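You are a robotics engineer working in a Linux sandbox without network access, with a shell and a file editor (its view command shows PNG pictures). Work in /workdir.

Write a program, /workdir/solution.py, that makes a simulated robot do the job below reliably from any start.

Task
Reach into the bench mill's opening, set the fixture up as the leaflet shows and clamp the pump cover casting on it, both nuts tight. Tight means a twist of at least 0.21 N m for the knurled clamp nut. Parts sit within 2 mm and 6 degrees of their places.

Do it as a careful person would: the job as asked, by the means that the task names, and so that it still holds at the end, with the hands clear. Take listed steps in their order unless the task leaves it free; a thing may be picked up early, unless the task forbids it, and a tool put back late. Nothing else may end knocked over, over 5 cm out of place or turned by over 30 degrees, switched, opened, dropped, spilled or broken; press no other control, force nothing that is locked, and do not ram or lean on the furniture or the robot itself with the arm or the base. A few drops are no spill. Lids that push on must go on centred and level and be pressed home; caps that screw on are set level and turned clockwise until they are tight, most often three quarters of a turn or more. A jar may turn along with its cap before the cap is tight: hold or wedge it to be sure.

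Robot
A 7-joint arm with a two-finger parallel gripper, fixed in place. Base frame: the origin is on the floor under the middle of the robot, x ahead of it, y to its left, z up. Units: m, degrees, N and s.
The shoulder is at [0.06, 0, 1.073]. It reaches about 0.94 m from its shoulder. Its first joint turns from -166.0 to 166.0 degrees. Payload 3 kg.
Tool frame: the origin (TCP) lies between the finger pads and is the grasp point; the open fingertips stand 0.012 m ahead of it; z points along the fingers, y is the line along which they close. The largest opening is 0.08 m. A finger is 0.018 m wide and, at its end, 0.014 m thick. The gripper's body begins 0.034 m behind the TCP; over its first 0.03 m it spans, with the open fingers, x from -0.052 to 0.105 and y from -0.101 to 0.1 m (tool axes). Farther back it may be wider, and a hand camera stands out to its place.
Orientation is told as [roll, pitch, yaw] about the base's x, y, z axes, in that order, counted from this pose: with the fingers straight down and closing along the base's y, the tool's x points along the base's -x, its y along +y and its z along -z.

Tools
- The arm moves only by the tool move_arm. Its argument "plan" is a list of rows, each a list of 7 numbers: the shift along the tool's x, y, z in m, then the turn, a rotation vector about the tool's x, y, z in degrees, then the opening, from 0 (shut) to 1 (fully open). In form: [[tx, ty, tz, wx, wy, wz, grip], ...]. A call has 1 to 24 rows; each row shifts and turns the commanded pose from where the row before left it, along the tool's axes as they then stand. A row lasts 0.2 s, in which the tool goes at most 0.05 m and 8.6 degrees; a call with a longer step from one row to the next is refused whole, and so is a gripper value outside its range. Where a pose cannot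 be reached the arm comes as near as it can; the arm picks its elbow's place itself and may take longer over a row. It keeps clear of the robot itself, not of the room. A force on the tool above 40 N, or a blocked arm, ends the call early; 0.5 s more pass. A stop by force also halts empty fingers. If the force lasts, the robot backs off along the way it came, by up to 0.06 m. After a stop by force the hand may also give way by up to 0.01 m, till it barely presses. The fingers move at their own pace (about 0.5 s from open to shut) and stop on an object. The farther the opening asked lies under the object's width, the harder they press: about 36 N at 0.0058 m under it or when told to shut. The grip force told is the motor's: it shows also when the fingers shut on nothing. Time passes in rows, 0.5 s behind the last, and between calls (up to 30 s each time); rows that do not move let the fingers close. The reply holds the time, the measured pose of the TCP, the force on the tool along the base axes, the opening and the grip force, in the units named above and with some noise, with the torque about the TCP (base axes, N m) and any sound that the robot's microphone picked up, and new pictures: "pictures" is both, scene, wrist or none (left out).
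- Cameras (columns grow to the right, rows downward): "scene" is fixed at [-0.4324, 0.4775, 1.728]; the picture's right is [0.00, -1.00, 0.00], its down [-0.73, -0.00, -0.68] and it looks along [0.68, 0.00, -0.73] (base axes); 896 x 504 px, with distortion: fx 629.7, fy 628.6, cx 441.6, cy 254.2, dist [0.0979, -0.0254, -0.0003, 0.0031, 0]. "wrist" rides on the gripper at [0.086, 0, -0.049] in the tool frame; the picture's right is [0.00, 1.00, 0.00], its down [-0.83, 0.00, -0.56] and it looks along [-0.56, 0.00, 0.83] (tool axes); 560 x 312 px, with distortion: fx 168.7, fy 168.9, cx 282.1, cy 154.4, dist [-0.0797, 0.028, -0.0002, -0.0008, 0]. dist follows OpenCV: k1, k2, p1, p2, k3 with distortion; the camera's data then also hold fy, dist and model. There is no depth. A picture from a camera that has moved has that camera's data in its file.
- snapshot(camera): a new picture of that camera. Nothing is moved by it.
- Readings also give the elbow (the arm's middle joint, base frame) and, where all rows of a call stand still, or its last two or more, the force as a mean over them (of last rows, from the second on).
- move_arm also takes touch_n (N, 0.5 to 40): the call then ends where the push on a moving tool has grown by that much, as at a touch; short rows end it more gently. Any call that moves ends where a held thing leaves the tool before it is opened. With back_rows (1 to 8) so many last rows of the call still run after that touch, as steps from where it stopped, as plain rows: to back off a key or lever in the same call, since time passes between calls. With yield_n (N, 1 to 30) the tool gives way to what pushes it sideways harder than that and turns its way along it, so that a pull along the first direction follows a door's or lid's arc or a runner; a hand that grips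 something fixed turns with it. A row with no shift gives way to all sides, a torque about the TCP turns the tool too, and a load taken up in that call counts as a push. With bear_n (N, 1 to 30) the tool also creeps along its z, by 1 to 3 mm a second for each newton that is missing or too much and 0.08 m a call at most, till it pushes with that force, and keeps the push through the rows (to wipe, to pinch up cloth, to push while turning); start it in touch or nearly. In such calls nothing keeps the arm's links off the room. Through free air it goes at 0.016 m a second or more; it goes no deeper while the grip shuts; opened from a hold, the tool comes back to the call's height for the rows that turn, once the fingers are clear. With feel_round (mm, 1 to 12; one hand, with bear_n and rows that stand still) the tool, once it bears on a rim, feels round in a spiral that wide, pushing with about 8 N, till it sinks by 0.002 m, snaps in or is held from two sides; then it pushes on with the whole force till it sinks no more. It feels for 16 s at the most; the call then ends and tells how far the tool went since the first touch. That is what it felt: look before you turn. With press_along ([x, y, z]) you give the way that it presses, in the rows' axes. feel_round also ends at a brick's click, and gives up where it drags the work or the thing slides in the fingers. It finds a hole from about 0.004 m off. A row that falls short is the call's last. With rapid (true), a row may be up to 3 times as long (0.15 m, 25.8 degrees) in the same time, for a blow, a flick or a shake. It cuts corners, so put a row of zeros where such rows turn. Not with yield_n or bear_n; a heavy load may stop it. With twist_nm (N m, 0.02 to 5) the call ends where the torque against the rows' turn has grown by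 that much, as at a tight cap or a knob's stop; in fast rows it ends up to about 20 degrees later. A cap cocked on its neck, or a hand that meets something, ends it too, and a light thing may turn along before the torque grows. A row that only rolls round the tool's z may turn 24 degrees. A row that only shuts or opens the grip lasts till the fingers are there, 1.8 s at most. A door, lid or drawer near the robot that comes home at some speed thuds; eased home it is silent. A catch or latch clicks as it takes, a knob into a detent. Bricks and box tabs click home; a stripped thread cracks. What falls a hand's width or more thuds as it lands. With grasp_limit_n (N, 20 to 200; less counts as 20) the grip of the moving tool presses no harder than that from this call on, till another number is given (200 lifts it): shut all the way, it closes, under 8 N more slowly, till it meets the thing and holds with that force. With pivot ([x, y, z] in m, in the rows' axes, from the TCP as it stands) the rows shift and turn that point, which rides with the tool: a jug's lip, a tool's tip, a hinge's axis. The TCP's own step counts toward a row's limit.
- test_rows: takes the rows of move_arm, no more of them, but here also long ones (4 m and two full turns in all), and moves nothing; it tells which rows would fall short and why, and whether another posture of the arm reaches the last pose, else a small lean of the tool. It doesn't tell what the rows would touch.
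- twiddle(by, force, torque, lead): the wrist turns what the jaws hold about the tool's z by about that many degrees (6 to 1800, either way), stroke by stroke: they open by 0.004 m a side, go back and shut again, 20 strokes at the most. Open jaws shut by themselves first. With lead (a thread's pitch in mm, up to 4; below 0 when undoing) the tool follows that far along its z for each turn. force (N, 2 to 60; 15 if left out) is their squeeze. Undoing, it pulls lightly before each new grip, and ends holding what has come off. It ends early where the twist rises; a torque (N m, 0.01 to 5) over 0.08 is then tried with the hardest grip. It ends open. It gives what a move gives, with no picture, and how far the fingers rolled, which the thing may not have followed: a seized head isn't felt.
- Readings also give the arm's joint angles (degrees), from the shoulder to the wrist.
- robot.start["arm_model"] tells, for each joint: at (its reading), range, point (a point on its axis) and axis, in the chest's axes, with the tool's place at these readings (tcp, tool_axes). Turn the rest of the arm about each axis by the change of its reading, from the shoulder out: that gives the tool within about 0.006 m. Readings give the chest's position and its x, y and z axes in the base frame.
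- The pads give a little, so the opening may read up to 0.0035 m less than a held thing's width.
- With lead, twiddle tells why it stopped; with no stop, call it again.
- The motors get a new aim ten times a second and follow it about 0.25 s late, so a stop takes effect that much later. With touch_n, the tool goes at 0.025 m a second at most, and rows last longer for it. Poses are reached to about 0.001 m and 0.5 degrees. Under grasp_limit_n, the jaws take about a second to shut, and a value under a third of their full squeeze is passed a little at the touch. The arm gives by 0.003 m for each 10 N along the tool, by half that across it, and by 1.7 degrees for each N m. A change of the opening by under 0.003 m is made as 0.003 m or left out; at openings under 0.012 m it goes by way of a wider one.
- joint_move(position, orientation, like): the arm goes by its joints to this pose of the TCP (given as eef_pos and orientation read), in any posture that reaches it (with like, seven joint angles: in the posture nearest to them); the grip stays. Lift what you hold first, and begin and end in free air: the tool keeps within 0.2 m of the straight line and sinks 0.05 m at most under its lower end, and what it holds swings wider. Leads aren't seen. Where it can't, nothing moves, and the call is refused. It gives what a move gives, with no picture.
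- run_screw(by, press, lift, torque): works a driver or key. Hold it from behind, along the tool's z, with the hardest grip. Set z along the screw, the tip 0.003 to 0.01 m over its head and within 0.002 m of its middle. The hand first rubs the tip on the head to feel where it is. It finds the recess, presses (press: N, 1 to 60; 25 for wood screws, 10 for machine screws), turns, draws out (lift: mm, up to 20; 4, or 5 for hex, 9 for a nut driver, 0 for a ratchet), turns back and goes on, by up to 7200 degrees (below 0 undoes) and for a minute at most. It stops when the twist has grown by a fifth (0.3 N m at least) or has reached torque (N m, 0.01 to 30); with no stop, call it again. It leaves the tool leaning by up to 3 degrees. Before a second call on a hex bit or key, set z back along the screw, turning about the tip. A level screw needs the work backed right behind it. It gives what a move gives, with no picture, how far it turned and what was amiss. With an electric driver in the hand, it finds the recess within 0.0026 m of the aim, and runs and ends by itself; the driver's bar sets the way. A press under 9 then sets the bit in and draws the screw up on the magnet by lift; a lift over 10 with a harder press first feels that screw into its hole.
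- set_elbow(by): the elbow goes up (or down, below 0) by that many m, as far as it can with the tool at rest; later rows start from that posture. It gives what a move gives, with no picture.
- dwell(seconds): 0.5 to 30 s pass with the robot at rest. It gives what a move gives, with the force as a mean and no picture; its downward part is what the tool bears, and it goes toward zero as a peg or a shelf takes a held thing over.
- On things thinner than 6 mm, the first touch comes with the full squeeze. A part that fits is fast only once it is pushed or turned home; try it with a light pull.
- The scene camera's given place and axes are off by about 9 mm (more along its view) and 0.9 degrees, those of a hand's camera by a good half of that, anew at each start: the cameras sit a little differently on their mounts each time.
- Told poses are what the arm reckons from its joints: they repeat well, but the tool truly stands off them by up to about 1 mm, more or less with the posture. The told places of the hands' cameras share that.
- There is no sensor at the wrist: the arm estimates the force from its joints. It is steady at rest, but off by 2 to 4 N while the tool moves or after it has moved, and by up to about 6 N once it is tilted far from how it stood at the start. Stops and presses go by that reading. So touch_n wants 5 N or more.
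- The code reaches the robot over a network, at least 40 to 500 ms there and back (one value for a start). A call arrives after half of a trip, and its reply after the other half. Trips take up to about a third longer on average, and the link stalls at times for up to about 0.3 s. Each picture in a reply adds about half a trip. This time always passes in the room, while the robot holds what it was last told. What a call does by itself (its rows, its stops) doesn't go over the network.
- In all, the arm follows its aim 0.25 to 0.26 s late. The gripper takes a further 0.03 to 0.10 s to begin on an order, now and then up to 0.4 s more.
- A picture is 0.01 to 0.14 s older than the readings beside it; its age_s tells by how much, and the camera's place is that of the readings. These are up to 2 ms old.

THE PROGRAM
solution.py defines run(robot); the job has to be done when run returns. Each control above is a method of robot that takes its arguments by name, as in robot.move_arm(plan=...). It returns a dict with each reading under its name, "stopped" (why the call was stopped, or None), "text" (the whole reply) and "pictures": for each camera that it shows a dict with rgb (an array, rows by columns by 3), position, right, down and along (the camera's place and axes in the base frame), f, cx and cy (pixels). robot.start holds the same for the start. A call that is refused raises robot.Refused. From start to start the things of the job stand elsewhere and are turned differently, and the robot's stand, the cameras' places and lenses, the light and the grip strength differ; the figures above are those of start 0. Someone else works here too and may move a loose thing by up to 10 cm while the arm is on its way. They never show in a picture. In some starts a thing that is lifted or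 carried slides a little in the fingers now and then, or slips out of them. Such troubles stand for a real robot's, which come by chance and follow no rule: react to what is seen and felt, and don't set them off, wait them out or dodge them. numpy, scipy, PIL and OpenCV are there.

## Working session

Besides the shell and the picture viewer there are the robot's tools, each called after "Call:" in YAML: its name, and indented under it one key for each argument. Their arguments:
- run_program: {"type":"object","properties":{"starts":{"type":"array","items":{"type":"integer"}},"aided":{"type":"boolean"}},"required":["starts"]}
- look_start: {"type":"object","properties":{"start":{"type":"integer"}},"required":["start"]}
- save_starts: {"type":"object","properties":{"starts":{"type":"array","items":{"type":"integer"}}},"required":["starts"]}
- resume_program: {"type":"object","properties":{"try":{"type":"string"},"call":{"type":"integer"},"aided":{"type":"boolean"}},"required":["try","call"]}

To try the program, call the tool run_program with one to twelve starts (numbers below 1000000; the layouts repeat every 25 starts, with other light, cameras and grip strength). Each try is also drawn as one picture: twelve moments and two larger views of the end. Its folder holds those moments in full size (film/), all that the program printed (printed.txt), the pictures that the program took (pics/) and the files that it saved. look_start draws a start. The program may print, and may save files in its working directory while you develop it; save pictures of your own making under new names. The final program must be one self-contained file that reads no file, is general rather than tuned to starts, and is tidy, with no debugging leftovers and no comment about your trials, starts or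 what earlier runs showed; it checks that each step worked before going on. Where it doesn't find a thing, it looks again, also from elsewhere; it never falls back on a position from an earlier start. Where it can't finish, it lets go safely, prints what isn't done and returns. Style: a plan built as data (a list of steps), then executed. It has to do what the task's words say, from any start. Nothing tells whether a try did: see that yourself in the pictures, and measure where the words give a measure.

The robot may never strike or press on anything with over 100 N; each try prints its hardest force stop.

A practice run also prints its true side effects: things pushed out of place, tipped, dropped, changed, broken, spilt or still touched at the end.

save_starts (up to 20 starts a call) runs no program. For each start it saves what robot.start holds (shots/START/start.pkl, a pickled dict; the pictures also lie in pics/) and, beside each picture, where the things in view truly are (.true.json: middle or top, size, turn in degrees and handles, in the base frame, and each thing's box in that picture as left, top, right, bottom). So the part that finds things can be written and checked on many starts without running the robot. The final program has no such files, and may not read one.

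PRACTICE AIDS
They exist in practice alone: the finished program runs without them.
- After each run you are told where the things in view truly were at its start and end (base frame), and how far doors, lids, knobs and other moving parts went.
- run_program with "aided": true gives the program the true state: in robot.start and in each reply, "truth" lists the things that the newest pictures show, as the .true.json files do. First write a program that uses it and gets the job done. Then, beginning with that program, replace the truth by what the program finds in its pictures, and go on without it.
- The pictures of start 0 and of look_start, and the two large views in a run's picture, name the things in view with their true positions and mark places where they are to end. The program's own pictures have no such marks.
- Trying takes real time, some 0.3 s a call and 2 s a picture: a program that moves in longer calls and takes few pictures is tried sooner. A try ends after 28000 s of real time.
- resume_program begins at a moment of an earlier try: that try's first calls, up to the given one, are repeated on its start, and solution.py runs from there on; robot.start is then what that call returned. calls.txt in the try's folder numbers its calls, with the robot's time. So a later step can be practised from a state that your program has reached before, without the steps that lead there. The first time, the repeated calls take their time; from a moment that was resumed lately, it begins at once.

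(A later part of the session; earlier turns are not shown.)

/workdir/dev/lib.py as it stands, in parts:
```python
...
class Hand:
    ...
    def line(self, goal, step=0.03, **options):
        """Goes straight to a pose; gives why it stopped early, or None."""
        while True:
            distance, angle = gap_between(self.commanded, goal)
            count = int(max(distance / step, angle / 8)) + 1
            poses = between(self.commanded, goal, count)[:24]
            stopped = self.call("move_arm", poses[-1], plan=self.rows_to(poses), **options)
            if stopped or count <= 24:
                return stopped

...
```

Call:
resume_program:
  try: "011_start0"
  call: 419
  aided: true

```text
start 0: the program ran to its end; ended at 1246 s after 202 calls; force stops 1, the hardest at 40 N; side effects: none; picture: runs/013_start0/film.png
truly, at the start (base frame, m): brass rest pad middle [0.107, 0.66, 0.742], turned -11.0 degrees; brass rest pad middle [0.051, 0.618, 0.742], turned 167.0 degrees; brass rest pad middle [0.224, 0.355, 0.742], turned -21.0 degrees; locating pin middle [0.158, 0.402, 0.75], turned 79.0 degrees; heel post middle [0.159, 0.695, 0.75], turned -97.0 degrees; strap clamp middle [0.552, 0.058, 0.751], turned 130.0 degrees; thick washer middle [0.122, 0.532, 0.755], turned 45.0 degrees; locating pin middle [0.27, 0.352, 0.75], turned 142.0 degrees; heel post middle [0.247, 0.317, 0.75], turned -55.0 degrees; strap clamp middle [0.605, 0.143, 0.751], turned 159.0 degrees; thick washer middle [0.165, 0.49, 0.755], turned 45.0 degrees; pump cover casting middle [0.753, 0.193, 0.745], turned -135.0 degrees; knurled clamp nut middle [0.609, -0.054, 0.739], turned 100.0 degrees; knurled clamp nut middle [0.474, 0.121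, 0.739], turned 160.0 degrees
truly, at the end (base frame, m): locating pin middle [0.485, 0.35, 0.846], turned 147.0 degrees; heel post middle [0.403, 0.482, 0.845], turned -24.0 degrees; strap clamp middle [0.424, 0.461, 0.863], turned 135.0 degrees; thick washer middle [0.424, 0.461, 0.871], turned 135.0 degrees; locating pin middle [0.433, 0.4, 0.846], turned 169.0 degrees; heel post middle [0.567, 0.318, 0.845], turned -179.0 degrees; strap clamp middle [0.546, 0.339, 0.863], turned -45.0 degrees; thick washer middle [0.546, 0.339, 0.871], turned 69.0 degrees; pump cover casting middle [0.477, 0.395, 0.864], turned -44.0 degrees; knurled clamp nut middle [0.546, 0.339, 0.883], turned 65.0 degrees; knurled clamp nut middle [0.424, 0.461, 0.883], turned 54.0 degrees; parts board middle [0.203, 0.571, 0.743], turned -45.0 degrees; parts board middle [0.62, 0.075, 0.737], turned -47.0 degrees
40 N
fingers rolled: 1000.0
strokes: 7
time: 991.4
eef_pos: [0.4237, 0.4618, 0.8943]
orientation: [0.0, -0.2, -85.3]
force: [-0.7, -1.0, 0.4]
mean force: [-0.72, -0.94, 0.46]
moment: [0.3, -0.11, -0.17]
finger_gap: 0.0454
gripper_force: 0.1
joint angles: [94.9, 28.5, -44.7, 117.7, 28.1, 44.9, 118.4]
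elbow: [0.101, 0.2069, 1.3231]
chest position: [0.0002, -0.0001, 1.0729]
chest axes: [[1.0, 0.0, 0.0], [0.0, 1.0, 0.0], [0.0, 0.0, 1.0]]
stops so far: 1, the hardest at 40 N
fingers rolled: 930.0
strokes: 6
time: 1028.3
eef_pos: [0.4245, 0.4615, 0.8931]
orientation: [-0.4, -0.3, -13.1]
force: [0.1, -1.1, 2.0]
mean force: [-0.04, -1.31, 1.86]
moment: [0.02, -0.19, -0.01]
finger_gap: 0.0454
gripper_force: 0.0
joint angles: [71.4, 22.0, -20.0, 118.7, 10.6, 41.1, 57.8]
elbow: [0.1479, 0.1711, 1.3371]
chest position: [0.0002, -0.0001, 1.0729]
chest axes: [[1.0, 0.0, 0.0], [0.0, 1.0, 0.0], [0.0, 0.0, 1.0]]
stops so far: 1, the hardest at 40 N
fingers rolled: 282.0
strokes: 4
stopped: the twist at the wrist rose to the torque asked for
time: 1134.4
eef_pos: [0.5457, 0.3403, 0.894]
orientation: [0.0, -0.4, -96.3]
force: [0.4, -2.2, 0.7]
mean force: [0.29, -2.17, 0.69]
moment: [0.32, 0.02, -0.08]
finger_gap: 0.0436
gripper_force: 0.0
joint angles: [66.1, 25.1, -32.1, 117.1, 18.9, 43.1, 118.8]
elbow: [0.1799, 0.1632, 1.3292]
chest position: [0.0002, -0.0001, 1.0729]
chest axes: [[1.0, 0.0, 0.0], [0.0, 1.0, 0.0], [0.0, 0.0, 1.0]]
stops so far: 1, the hardest at 40 N
fingers rolled: 1040.0
strokes: 7
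time: 1195.6
eef_pos: [0.5456, 0.34, 0.8902]
orientation: [-0.6, 0.1, -96.9]
force: [-0.2, -1.8, 0.9]
mean force: [-0.2, -1.73, 0.98]
moment: [0.22, -0.23, -0.04]
finger_gap: 0.0425
gripper_force: 0.0
joint angles: [65.2, 25.4, -31.2, 117.1, 19.8, 43.0, 118.6]
elbow: [0.1821, 0.1629, 1.3281]
chest position: [0.0002, -0.0001, 1.0729]
chest axes: [[1.0, 0.0, 0.0], [0.0, 1.0, 0.0], [0.0, 0.0, 1.0]]
stops so far: 1, the hardest at 40 N
fingers rolled: 900.0
strokes: 6
time: 1238.9
eef_pos: [0.5453, 0.3401, 0.8893]
orientation: [0.0, 0.3, 43.3]
force: [0.0, -1.5, 1.3]
mean force: [0.02, -1.4, 1.2]
moment: [0.28, -0.08, -0.09]
finger_gap: 0.0436
gripper_force: 0.0
joint angles: [34.7, 21.8, 0.4, 117.8, -0.3, 40.7, -8.1]
elbow: [0.219, 0.1111, 1.336]
chest position: [0.0002, -0.0001, 1.0729]
chest axes: [[1.0, 0.0, 0.0], [0.0, 1.0, 0.0], [0.0, 0.0, 1.0]]
stops so far: 1, the hardest at 40 N
fingers rolled: 273.0
strokes: 5
stopped: the twist at the wrist rose to the torque asked for
```

```bash
cd /workdir/runs/013_start0; awk '/# carry/{f=1} f' calls.log | grep -v "joint_move\|snap" | sed 's/STOP stopped in row/STOP/; s/move_arm //; s/; the commanded.*//' | cut -c1-215
```

```text
   # carry strap clamp [0.0, 0.0, 14.5] 0 1.29
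45 {'plan': 1} t=684 p=[-186.5, -299.2, 812.6] o=[-0.1, 0.0, -60.0] F=[0.4, -0.5, 0.7] M=[0.06, 0.08, -0.14] gap=36.4 
48 {'plan': 13, 'touch_n': 8} t=690 p=[-194.9, -288.3, 759.3] o=[-1.4, -0.5, -94.8] F=[0.3, -1.6, 1.2] M=[0.17, 0.01, 0.09] gap=36.4 
49 {'plan': 1} t=691 p=[-195.0, -288.3, 759.5] o=[-1.3, -0.5, -94.8] F=[0.5, -2.1, 0.9] M=[0.23, 0.09, 0.09] gap=23.8 
50 {'plan': 2} t=692 p=[-194.9, -288.4, 799.1] o=[-1.4, -0.4, -94.8] F=[-0.3, -2.3, -3.0] M=[0.12, -0.12, -0.18] gap=23.8 
   # leave [0.0, 87.0, 871.5] up 32.5
56 {'plan': 1, 'touch_n': 7} t=700 p=[-0.1, 87.1, 908.4] o=[-0.0, 0.1, -90.1] F=[-0.6, -1.1, 0.1] M=[0.18, -0.08, -0.04] gap=23.8 
57 {'plan': 20, 'touch_n': 6} t=705 p=[0.3, 87.1, 871.6] o=[0.0, 0.0, -90.1] F=[-0.6, -0.6, 3.5] M=[-0.11, 0.0, 0.02] gap=23.8 
59 {'plan': 1} t=707 p=[-0.1, 87.1, 870.2] o=[-0.1, 0.0, -90.1] F=[-0.4, -1.1, 0.6] M=[0.03, -0.03, -0.03] gap=32.0 
60 {'plan': 2} t=708 p=[-0.6, 86.7, 910.6] o=[0.0, 0.0, -90.1] F=[0.6, -0.8, 0.4] M=[-0.06, 0.05, -0.15] gap=32.0 
   # carry strap clamp [14.0, 0.0, 14.5] 0 2.21
70 {'plan': 1} t=724 p=[-84.2, -264.2, 813.7] o=[0.0, 0.0, 0.2] F=[-0.6, -1.2, 0.0] M=[0.04, -0.13, -0.08] gap=36.0 
74 {'plan': 13, 'touch_n': 8} t=731 p=[-91.5, -279.3, 760.2] o=[-0.0, -0.1, -66.1] F=[-0.9, -1.6, 2.0] M=[0.13, -0.2, 0.05] gap=36.0 
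75 {'plan': 1} t=732 p=[-91.5, -278.9, 760.3] o=[-0.0, -0.1, -66.1] F=[-0.7, -0.4, 1.4] M=[0.11, -0.22, 0.04] gap=23.8 
76 {'plan': 2} t=733 p=[-92.5, -279.1, 799.9] o=[-0.1, -0.2, -66.1] F=[-0.6, -1.0, -3.1] M=[0.12, -0.08, -0.13] gap=23.8 
   # leave [0.0, -73.0, 871.5] up 32.5
82 {'plan': 1, 'touch_n': 7} t=745 p=[-0.1, -72.9, 907.8] o=[0.1, -0.1, 90.0] F=[-0.4, -0.7, -1.2] M=[0.13, -0.26, -0.07] gap=23.8 
83 {'plan': 20, 'touch_n': 6} t=750 p=[0.1, -73.2, 872.3] o=[0.1, -0.1, 90.0] F=[-0.4, -1.8, 2.9] M=[0.11, -0.17, 0.05] gap=23.8 STOP 20: the force on the tool changed by as much as was asked
85 {'plan': 1} t=751 p=[0.1, -73.2, 872.3] o=[0.1, -0.1, 90.0] F=[-0.4, -1.8, 2.6] M=[0.1, -0.17, 0.06] gap=31.7 
86 {'plan': 2} t=752 p=[-0.5, -73.2, 912.0] o=[0.0, -0.1, 90.0] F=[0.5, -2.6, -0.5] M=[0.29, 0.09, -0.17] gap=31.7 
   # carry thick washer [0.0, 0.0, 12.5] 0 0.96
95 {'plan': 1} t=768 p=[-149.6, 347.8, 818.1] o=[0.1, -0.1, -20.0] F=[-0.6, -1.2, -0.4] M=[0.02, -0.11, -0.23] gap=34.9 
98 {'plan': 13, 'touch_n': 8} t=772 p=[-163.5, 350.6, 766.4] o=[0.2, 0.0, -0.1] F=[-0.3, -1.6, 1.4] M=[0.04, -0.16, 0.01] gap=34.9 
99 {'plan': 1} t=774 p=[-163.6, 350.5, 766.4] o=[0.2, 0.0, -0.1] F=[-0.3, -1.4, 1.3] M=[0.03, -0.16, 0.01] gap=22.0 
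100 {'plan': 2} t=775 p=[-164.0, 350.2, 805.9] o=[0.2, 0.0, -0.1] F=[0.4, -0.3, -0.7] M=[-0.13, 0.01, -0.18] gap=22.0 
   # leave [0.0, 86.0, 881.5] up 20.5
105 {'plan': 1, 'touch_n': 7} t=782 p=[-0.3, 85.9, 906.5] o=[0.0, 0.0, 90.2] F=[-0.6, 0.0, 1.4] M=[0.11, -0.14, 0.05] gap=22.0 
106 {'plan': 14, 'touch_n': 6} t=783 p=[-0.3, 86.0, 901.8] o=[0.0, 0.0, 90.2] F=[-0.4, -0.5, 1.8] M=[0.13, -0.13, 0.07] gap=22.0 STOP 4: the force on the tool changed by as much as was asked
108 {'plan': 2, 'bear_n': 10, 'feel_round': 4} t=791 p=[-0.1, 84.8, 881.7] o=[-0.6, -0.3, 90.4] F=[2.5, -1.1, 2.7] M=[0.11, 0.02, 0.03] gap=22.0 STOP 2: it sank and bears again, or is held from two sides
      mean force: [3.1, -1.41, 7.76] | the tool went since the first touch: [0.0, -0.0006, -0.0004] | stops so far: 1, the hardest at 40 N | stopped in row 2: it sank and bears again, or is held from two sides
110 {'plan': 1} t=792 p=[-1.0, 83.8, 881.5] o=[-0.6, -0.3, 90.4] F=[0.9, -0.9, 1.0] M=[0.11, 0.06, 0.04] gap=31.0 
111 {'plan': 2} t=794 p=[-1.2, 83.2, 922.4] o=[-0.7, -0.3, 90.4] F=[-0.4, -1.1, -1.3] M=[-0.06, 0.08, -0.19] gap=31.0 
   # carry thick washer [0.0, 0.0, 12.5] 0 0.96
118 {'plan': 1} t=802 p=[-149.9, 287.2, 818.0] o=[0.2, -0.1, -20.1] F=[-0.8, -0.5, -0.3] M=[-0.02, -0.09, -0.06] gap=34.9 
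121 {'plan': 13, 'touch_n': 8} t=809 p=[-163.3, 290.5, 766.0] o=[-0.1, -0.2, 60.9] F=[0.2, -0.9, 1.9] M=[0.03, 0.06, 0.03] gap=34.9 
122 {'plan': 1} t=810 p=[-163.3, 290.5, 765.8] o=[-0.1, -0.2, 60.9] F=[0.6, -0.5, 2.0] M=[0.0, 0.08, -0.02] gap=20.5 
123 {'plan': 2} t=811 p=[-163.1, 289.4, 805.9] o=[0.0, -0.1, 60.9] F=[-0.4, -0.8, -1.4] M=[0.12, -0.06, -0.06] gap=20.5 
   # leave [0.0, -86.0, 881.5] up 20.5
130 {'plan': 1, 'touch_n': 7} t=821 p=[-0.9, -85.6, 905.5] o=[0.0, -0.2, 90.1] F=[0.4, -1.0, 1.1] M=[0.03, -0.07, 0.0] gap=20.5 
131 {'plan': 14, 'touch_n': 6} t=824 p=[0.3, -85.9, 881.7] o=[-0.2, -0.1, 90.1] F=[-1.2, -0.2, 5.3] M=[-0.11, -0.07, 0.0] gap=20.5 
133 {'plan': 1} t=826 p=[-1.1, -86.0, 879.5] o=[-0.2, -0.1, 90.1] F=[-0.1, -1.3, 2.2] M=[0.06, -0.05, -0.02] gap=31.3 
134 {'plan': 2} t=826 p=[-1.3, -86.1, 919.3] o=[-0.2, -0.1, 90.1] F=[0.5, -1.6, -0.7] M=[0.19, 0.02, -0.1] gap=31.3 
   # carry knurled clamp nut [0.0, 0.0, 19.5] 0 0.58
143 {'plan': 1} t=842 p=[-208.7, -190.2, 803.4] o=[-0.1, -14.8, 40.2] F=[-0.6, -1.1, 1.6] M=[0.1, -0.06, -0.08] gap=42.5 
146 {'plan': 13, 'touch_n': 8} t=848 p=[-205.3, -190.5, 749.8] o=[0.0, -0.1, 29.8] F=[-0.0, -0.8, 1.2] M=[0.08, -0.08, -0.05] gap=42.5 
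147 {'plan': 1} t=849 p=[-205.7, -190.4, 750.2] o=[-0.1, -0.1, 29.8] F=[-0.0, -0.4, 0.8] M=[0.05, -0.05, -0.09] gap=29.2 
148 {'plan': 2} t=850 p=[-205.7, -190.0, 790.0] o=[0.0, -0.1, 29.8] F=[-0.1, -0.8, -1.7] M=[0.04, -0.08, -0.17] gap=29.2 
   # leave [0.0, 86.0, 893.5] up 15.5
154 {'plan': 1, 'touch_n': 7} t=858 p=[-0.3, 86.0, 913.5] o=[0.0, 0.0, -0.2] F=[-0.3, -1.0, 2.2] M=[0.14, -0.14, -0.12] gap=29.2 
155 {'plan': 11, 'touch_n': 6} t=860 p=[-0.2, 85.9, 901.7] o=[-0.1, 0.0, -0.2] F=[-0.2, -0.1, 2.8] M=[0.08, -0.08, -0.08] gap=29.2 STOP 9: the force on the tool changed by as much as was asked
157 {'plan': 2, 'bear_n': 10, 'feel_round': 4} t=864 p=[-0.3, 85.9, 901.6] o=[-0.1, -0.6, -0.2] F=[1.1, 0.1, 2.3] M=[0.1, -0.07, -0.09] gap=29.2 STOP 2: it sank and bears again, or is held from two sides
      mean force: [-0.43, -0.13, 9.03] | the tool went since the first touch: [-0.0001, -0.0001, 0.0] | stops so far: 1, the hardest at 40 N | stopped in row 2: it sank and bears again, or is held from two sides
159 twiddle {'by': 1800, 'force': 15, 'torque': 0.35, 'lead': 1.25} t=926 p=[0.2, 85.2, 897.8] o=[-0.1, -0.2, -100.4] F=[-0.8, -1.1, 1.4] M=[0.06, -0.25, 0.06] gap=45.4 
      mean force: [0.21, -1.23, 1.36] | stops so far: 1, the hardest at 40 N | strokes: 7
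161 twiddle {'by': 1800, 'force': 15, 'torque': 0.35, 'lead': 1.25} t=991 p=[0.6, 86.1, 894.3] o=[0.0, -0.2, -130.4] F=[-1.2, -0.2, 0.4] M=[0.13, -0.29, -0.17] gap=45.4 
      mean force: [-0.72, -0.94, 0.46] | stops so far: 1, the hardest at 40 N | strokes: 6
163 twiddle {'by': 1800, 'force': 15, 'torque': 0.35, 'lead': 1.25} t=1028 p=[1.0, 85.3, 893.1] o=[-0.4, -0.3, -58.2] F=[-0.7, -0.8, 2.0] M=[-0.12, -0.15, -0.01] gap=45.4 STOP the twist at the wrist rose to the torq
      mean force: [-0.04, -1.31, 1.86] | stops so far: 1, the hardest at 40 N | strokes: 4 | stopped: the twist at the wrist rose to the torque asked for
165 {'plan': 1} t=1030 p=[1.0, 85.3, 893.1] o=[-0.4, -0.3, -58.2] F=[-0.8, -0.8, 2.0] M=[-0.11, -0.16, -0.01] gap=38.5 
166 {'plan': 2} t=1031 p=[0.7, 85.9, 932.5] o=[-0.4, -0.3, -58.2] F=[-0.6, -1.4, -0.1] M=[0.08, -0.11, -0.06] gap=38.5 
   # carry knurled clamp nut [0.0, 0.0, 15.5] 0 0.53
176 {'plan': 1} t=1046 p=[-239.7, -409.0, 784.6] o=[0.0, 17.0, -180.0] F=[-0.1, -0.7, 2.2] M=[0.04, -0.08, 0.07] gap=42.5 
179 {'plan': 13, 'touch_n': 8} t=1054 p=[-233.7, -408.9, 746.1] o=[0.0, -0.1, -4.0] F=[-1.3, -1.8, 1.3] M=[0.16, -0.16, 0.07] gap=42.5 
180 {'plan': 1} t=1056 p=[-233.7, -408.9, 746.0] o=[0.0, -0.1, -4.1] F=[-1.3, -2.0, 0.9] M=[0.2, -0.16, 0.06] gap=28.4 
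181 {'plan': 2} t=1057 p=[-233.7, -408.6, 785.9] o=[0.1, 0.0, -4.0] F=[-0.5, -0.6, -1.0] M=[-0.01, -0.11, 0.03] gap=28.4 
   # leave [0.0, -86.0, 889.5] up 15.5
186 {'plan': 1, 'touch_n': 7} t=1062 p=[-0.6, -86.1, 909.2] o=[0.2, 0.1, 0.2] F=[0.4, -1.2, 1.1] M=[0.08, 0.06, 0.11] gap=28.4 
187 {'plan': 11, 'touch_n': 6} t=1064 p=[-0.5, -86.2, 897.5] o=[0.1, 0.0, -0.3] F=[0.4, -0.9, 2.3] M=[0.11, 0.05, -0.03] gap=28.1 STOP 9: the force on the tool changed by as much as was asked
189 {'plan': 2, 'bear_n': 10, 'feel_round': 4} t=1071 p=[-0.6, -86.1, 897.4] o=[-0.0, -0.2, -1.5] F=[0.4, -0.5, 1.9] M=[0.1, 0.03, -0.07] gap=27.7 STOP 2: it sank and bears again, or is held from two sides
      mean force: [0.46, -0.84, 8.89] | the tool went since the first touch: [-0.0001, -0.0001, 0.0] | stops so far: 1, the hardest at 40 N | stopped in row 2: it sank and bears again, or is held from two sides
191 twiddle {'by': 1800, 'force': 15, 'torque': 0.35, 'lead': 1.25} t=1134 p=[0.7, -86.1, 894.0] o=[0.0, -0.4, -141.4] F=[-1.3, -1.8, 0.7] M=[0.24, -0.21, -0.08] gap=43.6 
      mean force: [0.29, -2.17, 0.69] | stops so far: 1, the hardest at 40 N | strokes: 7
193 twiddle {'by': 1800, 'force': 15, 'torque': 0.35, 'lead': 1.25} t=1196 p=[0.4, -86.2, 890.2] o=[-0.6, 0.1, -142.0] F=[-1.4, -1.1, 0.9] M=[-0.01, -0.32, -0.04] gap=42.5 
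      mean force: [-0.2, -1.73, 0.98] | stops so far: 1, the hardest at 40 N | strokes: 6
195 twiddle {'by': 1800, 'force': 15, 'torque': 0.35, 'lead': 1.25} t=1239 p=[0.3, -86.0, 889.3] o=[0.0, 0.3, -1.8] F=[-1.1, -1.1, 1.3] M=[0.14, -0.25, -0.09] gap=43.6 STOP the twist at the wrist rose to the torque 
      mean force: [0.02, -1.4, 1.2] | stops so far: 1, the hardest at 40 N | strokes: 5 | stopped: the twist at the wrist rose to the torque asked for
197 {'plan': 1} t=1240 p=[0.3, -86.0, 889.3] o=[0.0, 0.3, -1.8] F=[-1.0, -0.8, 1.4] M=[0.12, -0.25, -0.09] gap=38.5 
198 {'plan': 2} t=1242 p=[0.3, -86.0, 929.1] o=[0.0, 0.3, -1.8] F=[-0.8, -0.6, 0.7] M=[0.03, -0.17, -0.14] gap=38.5 
```

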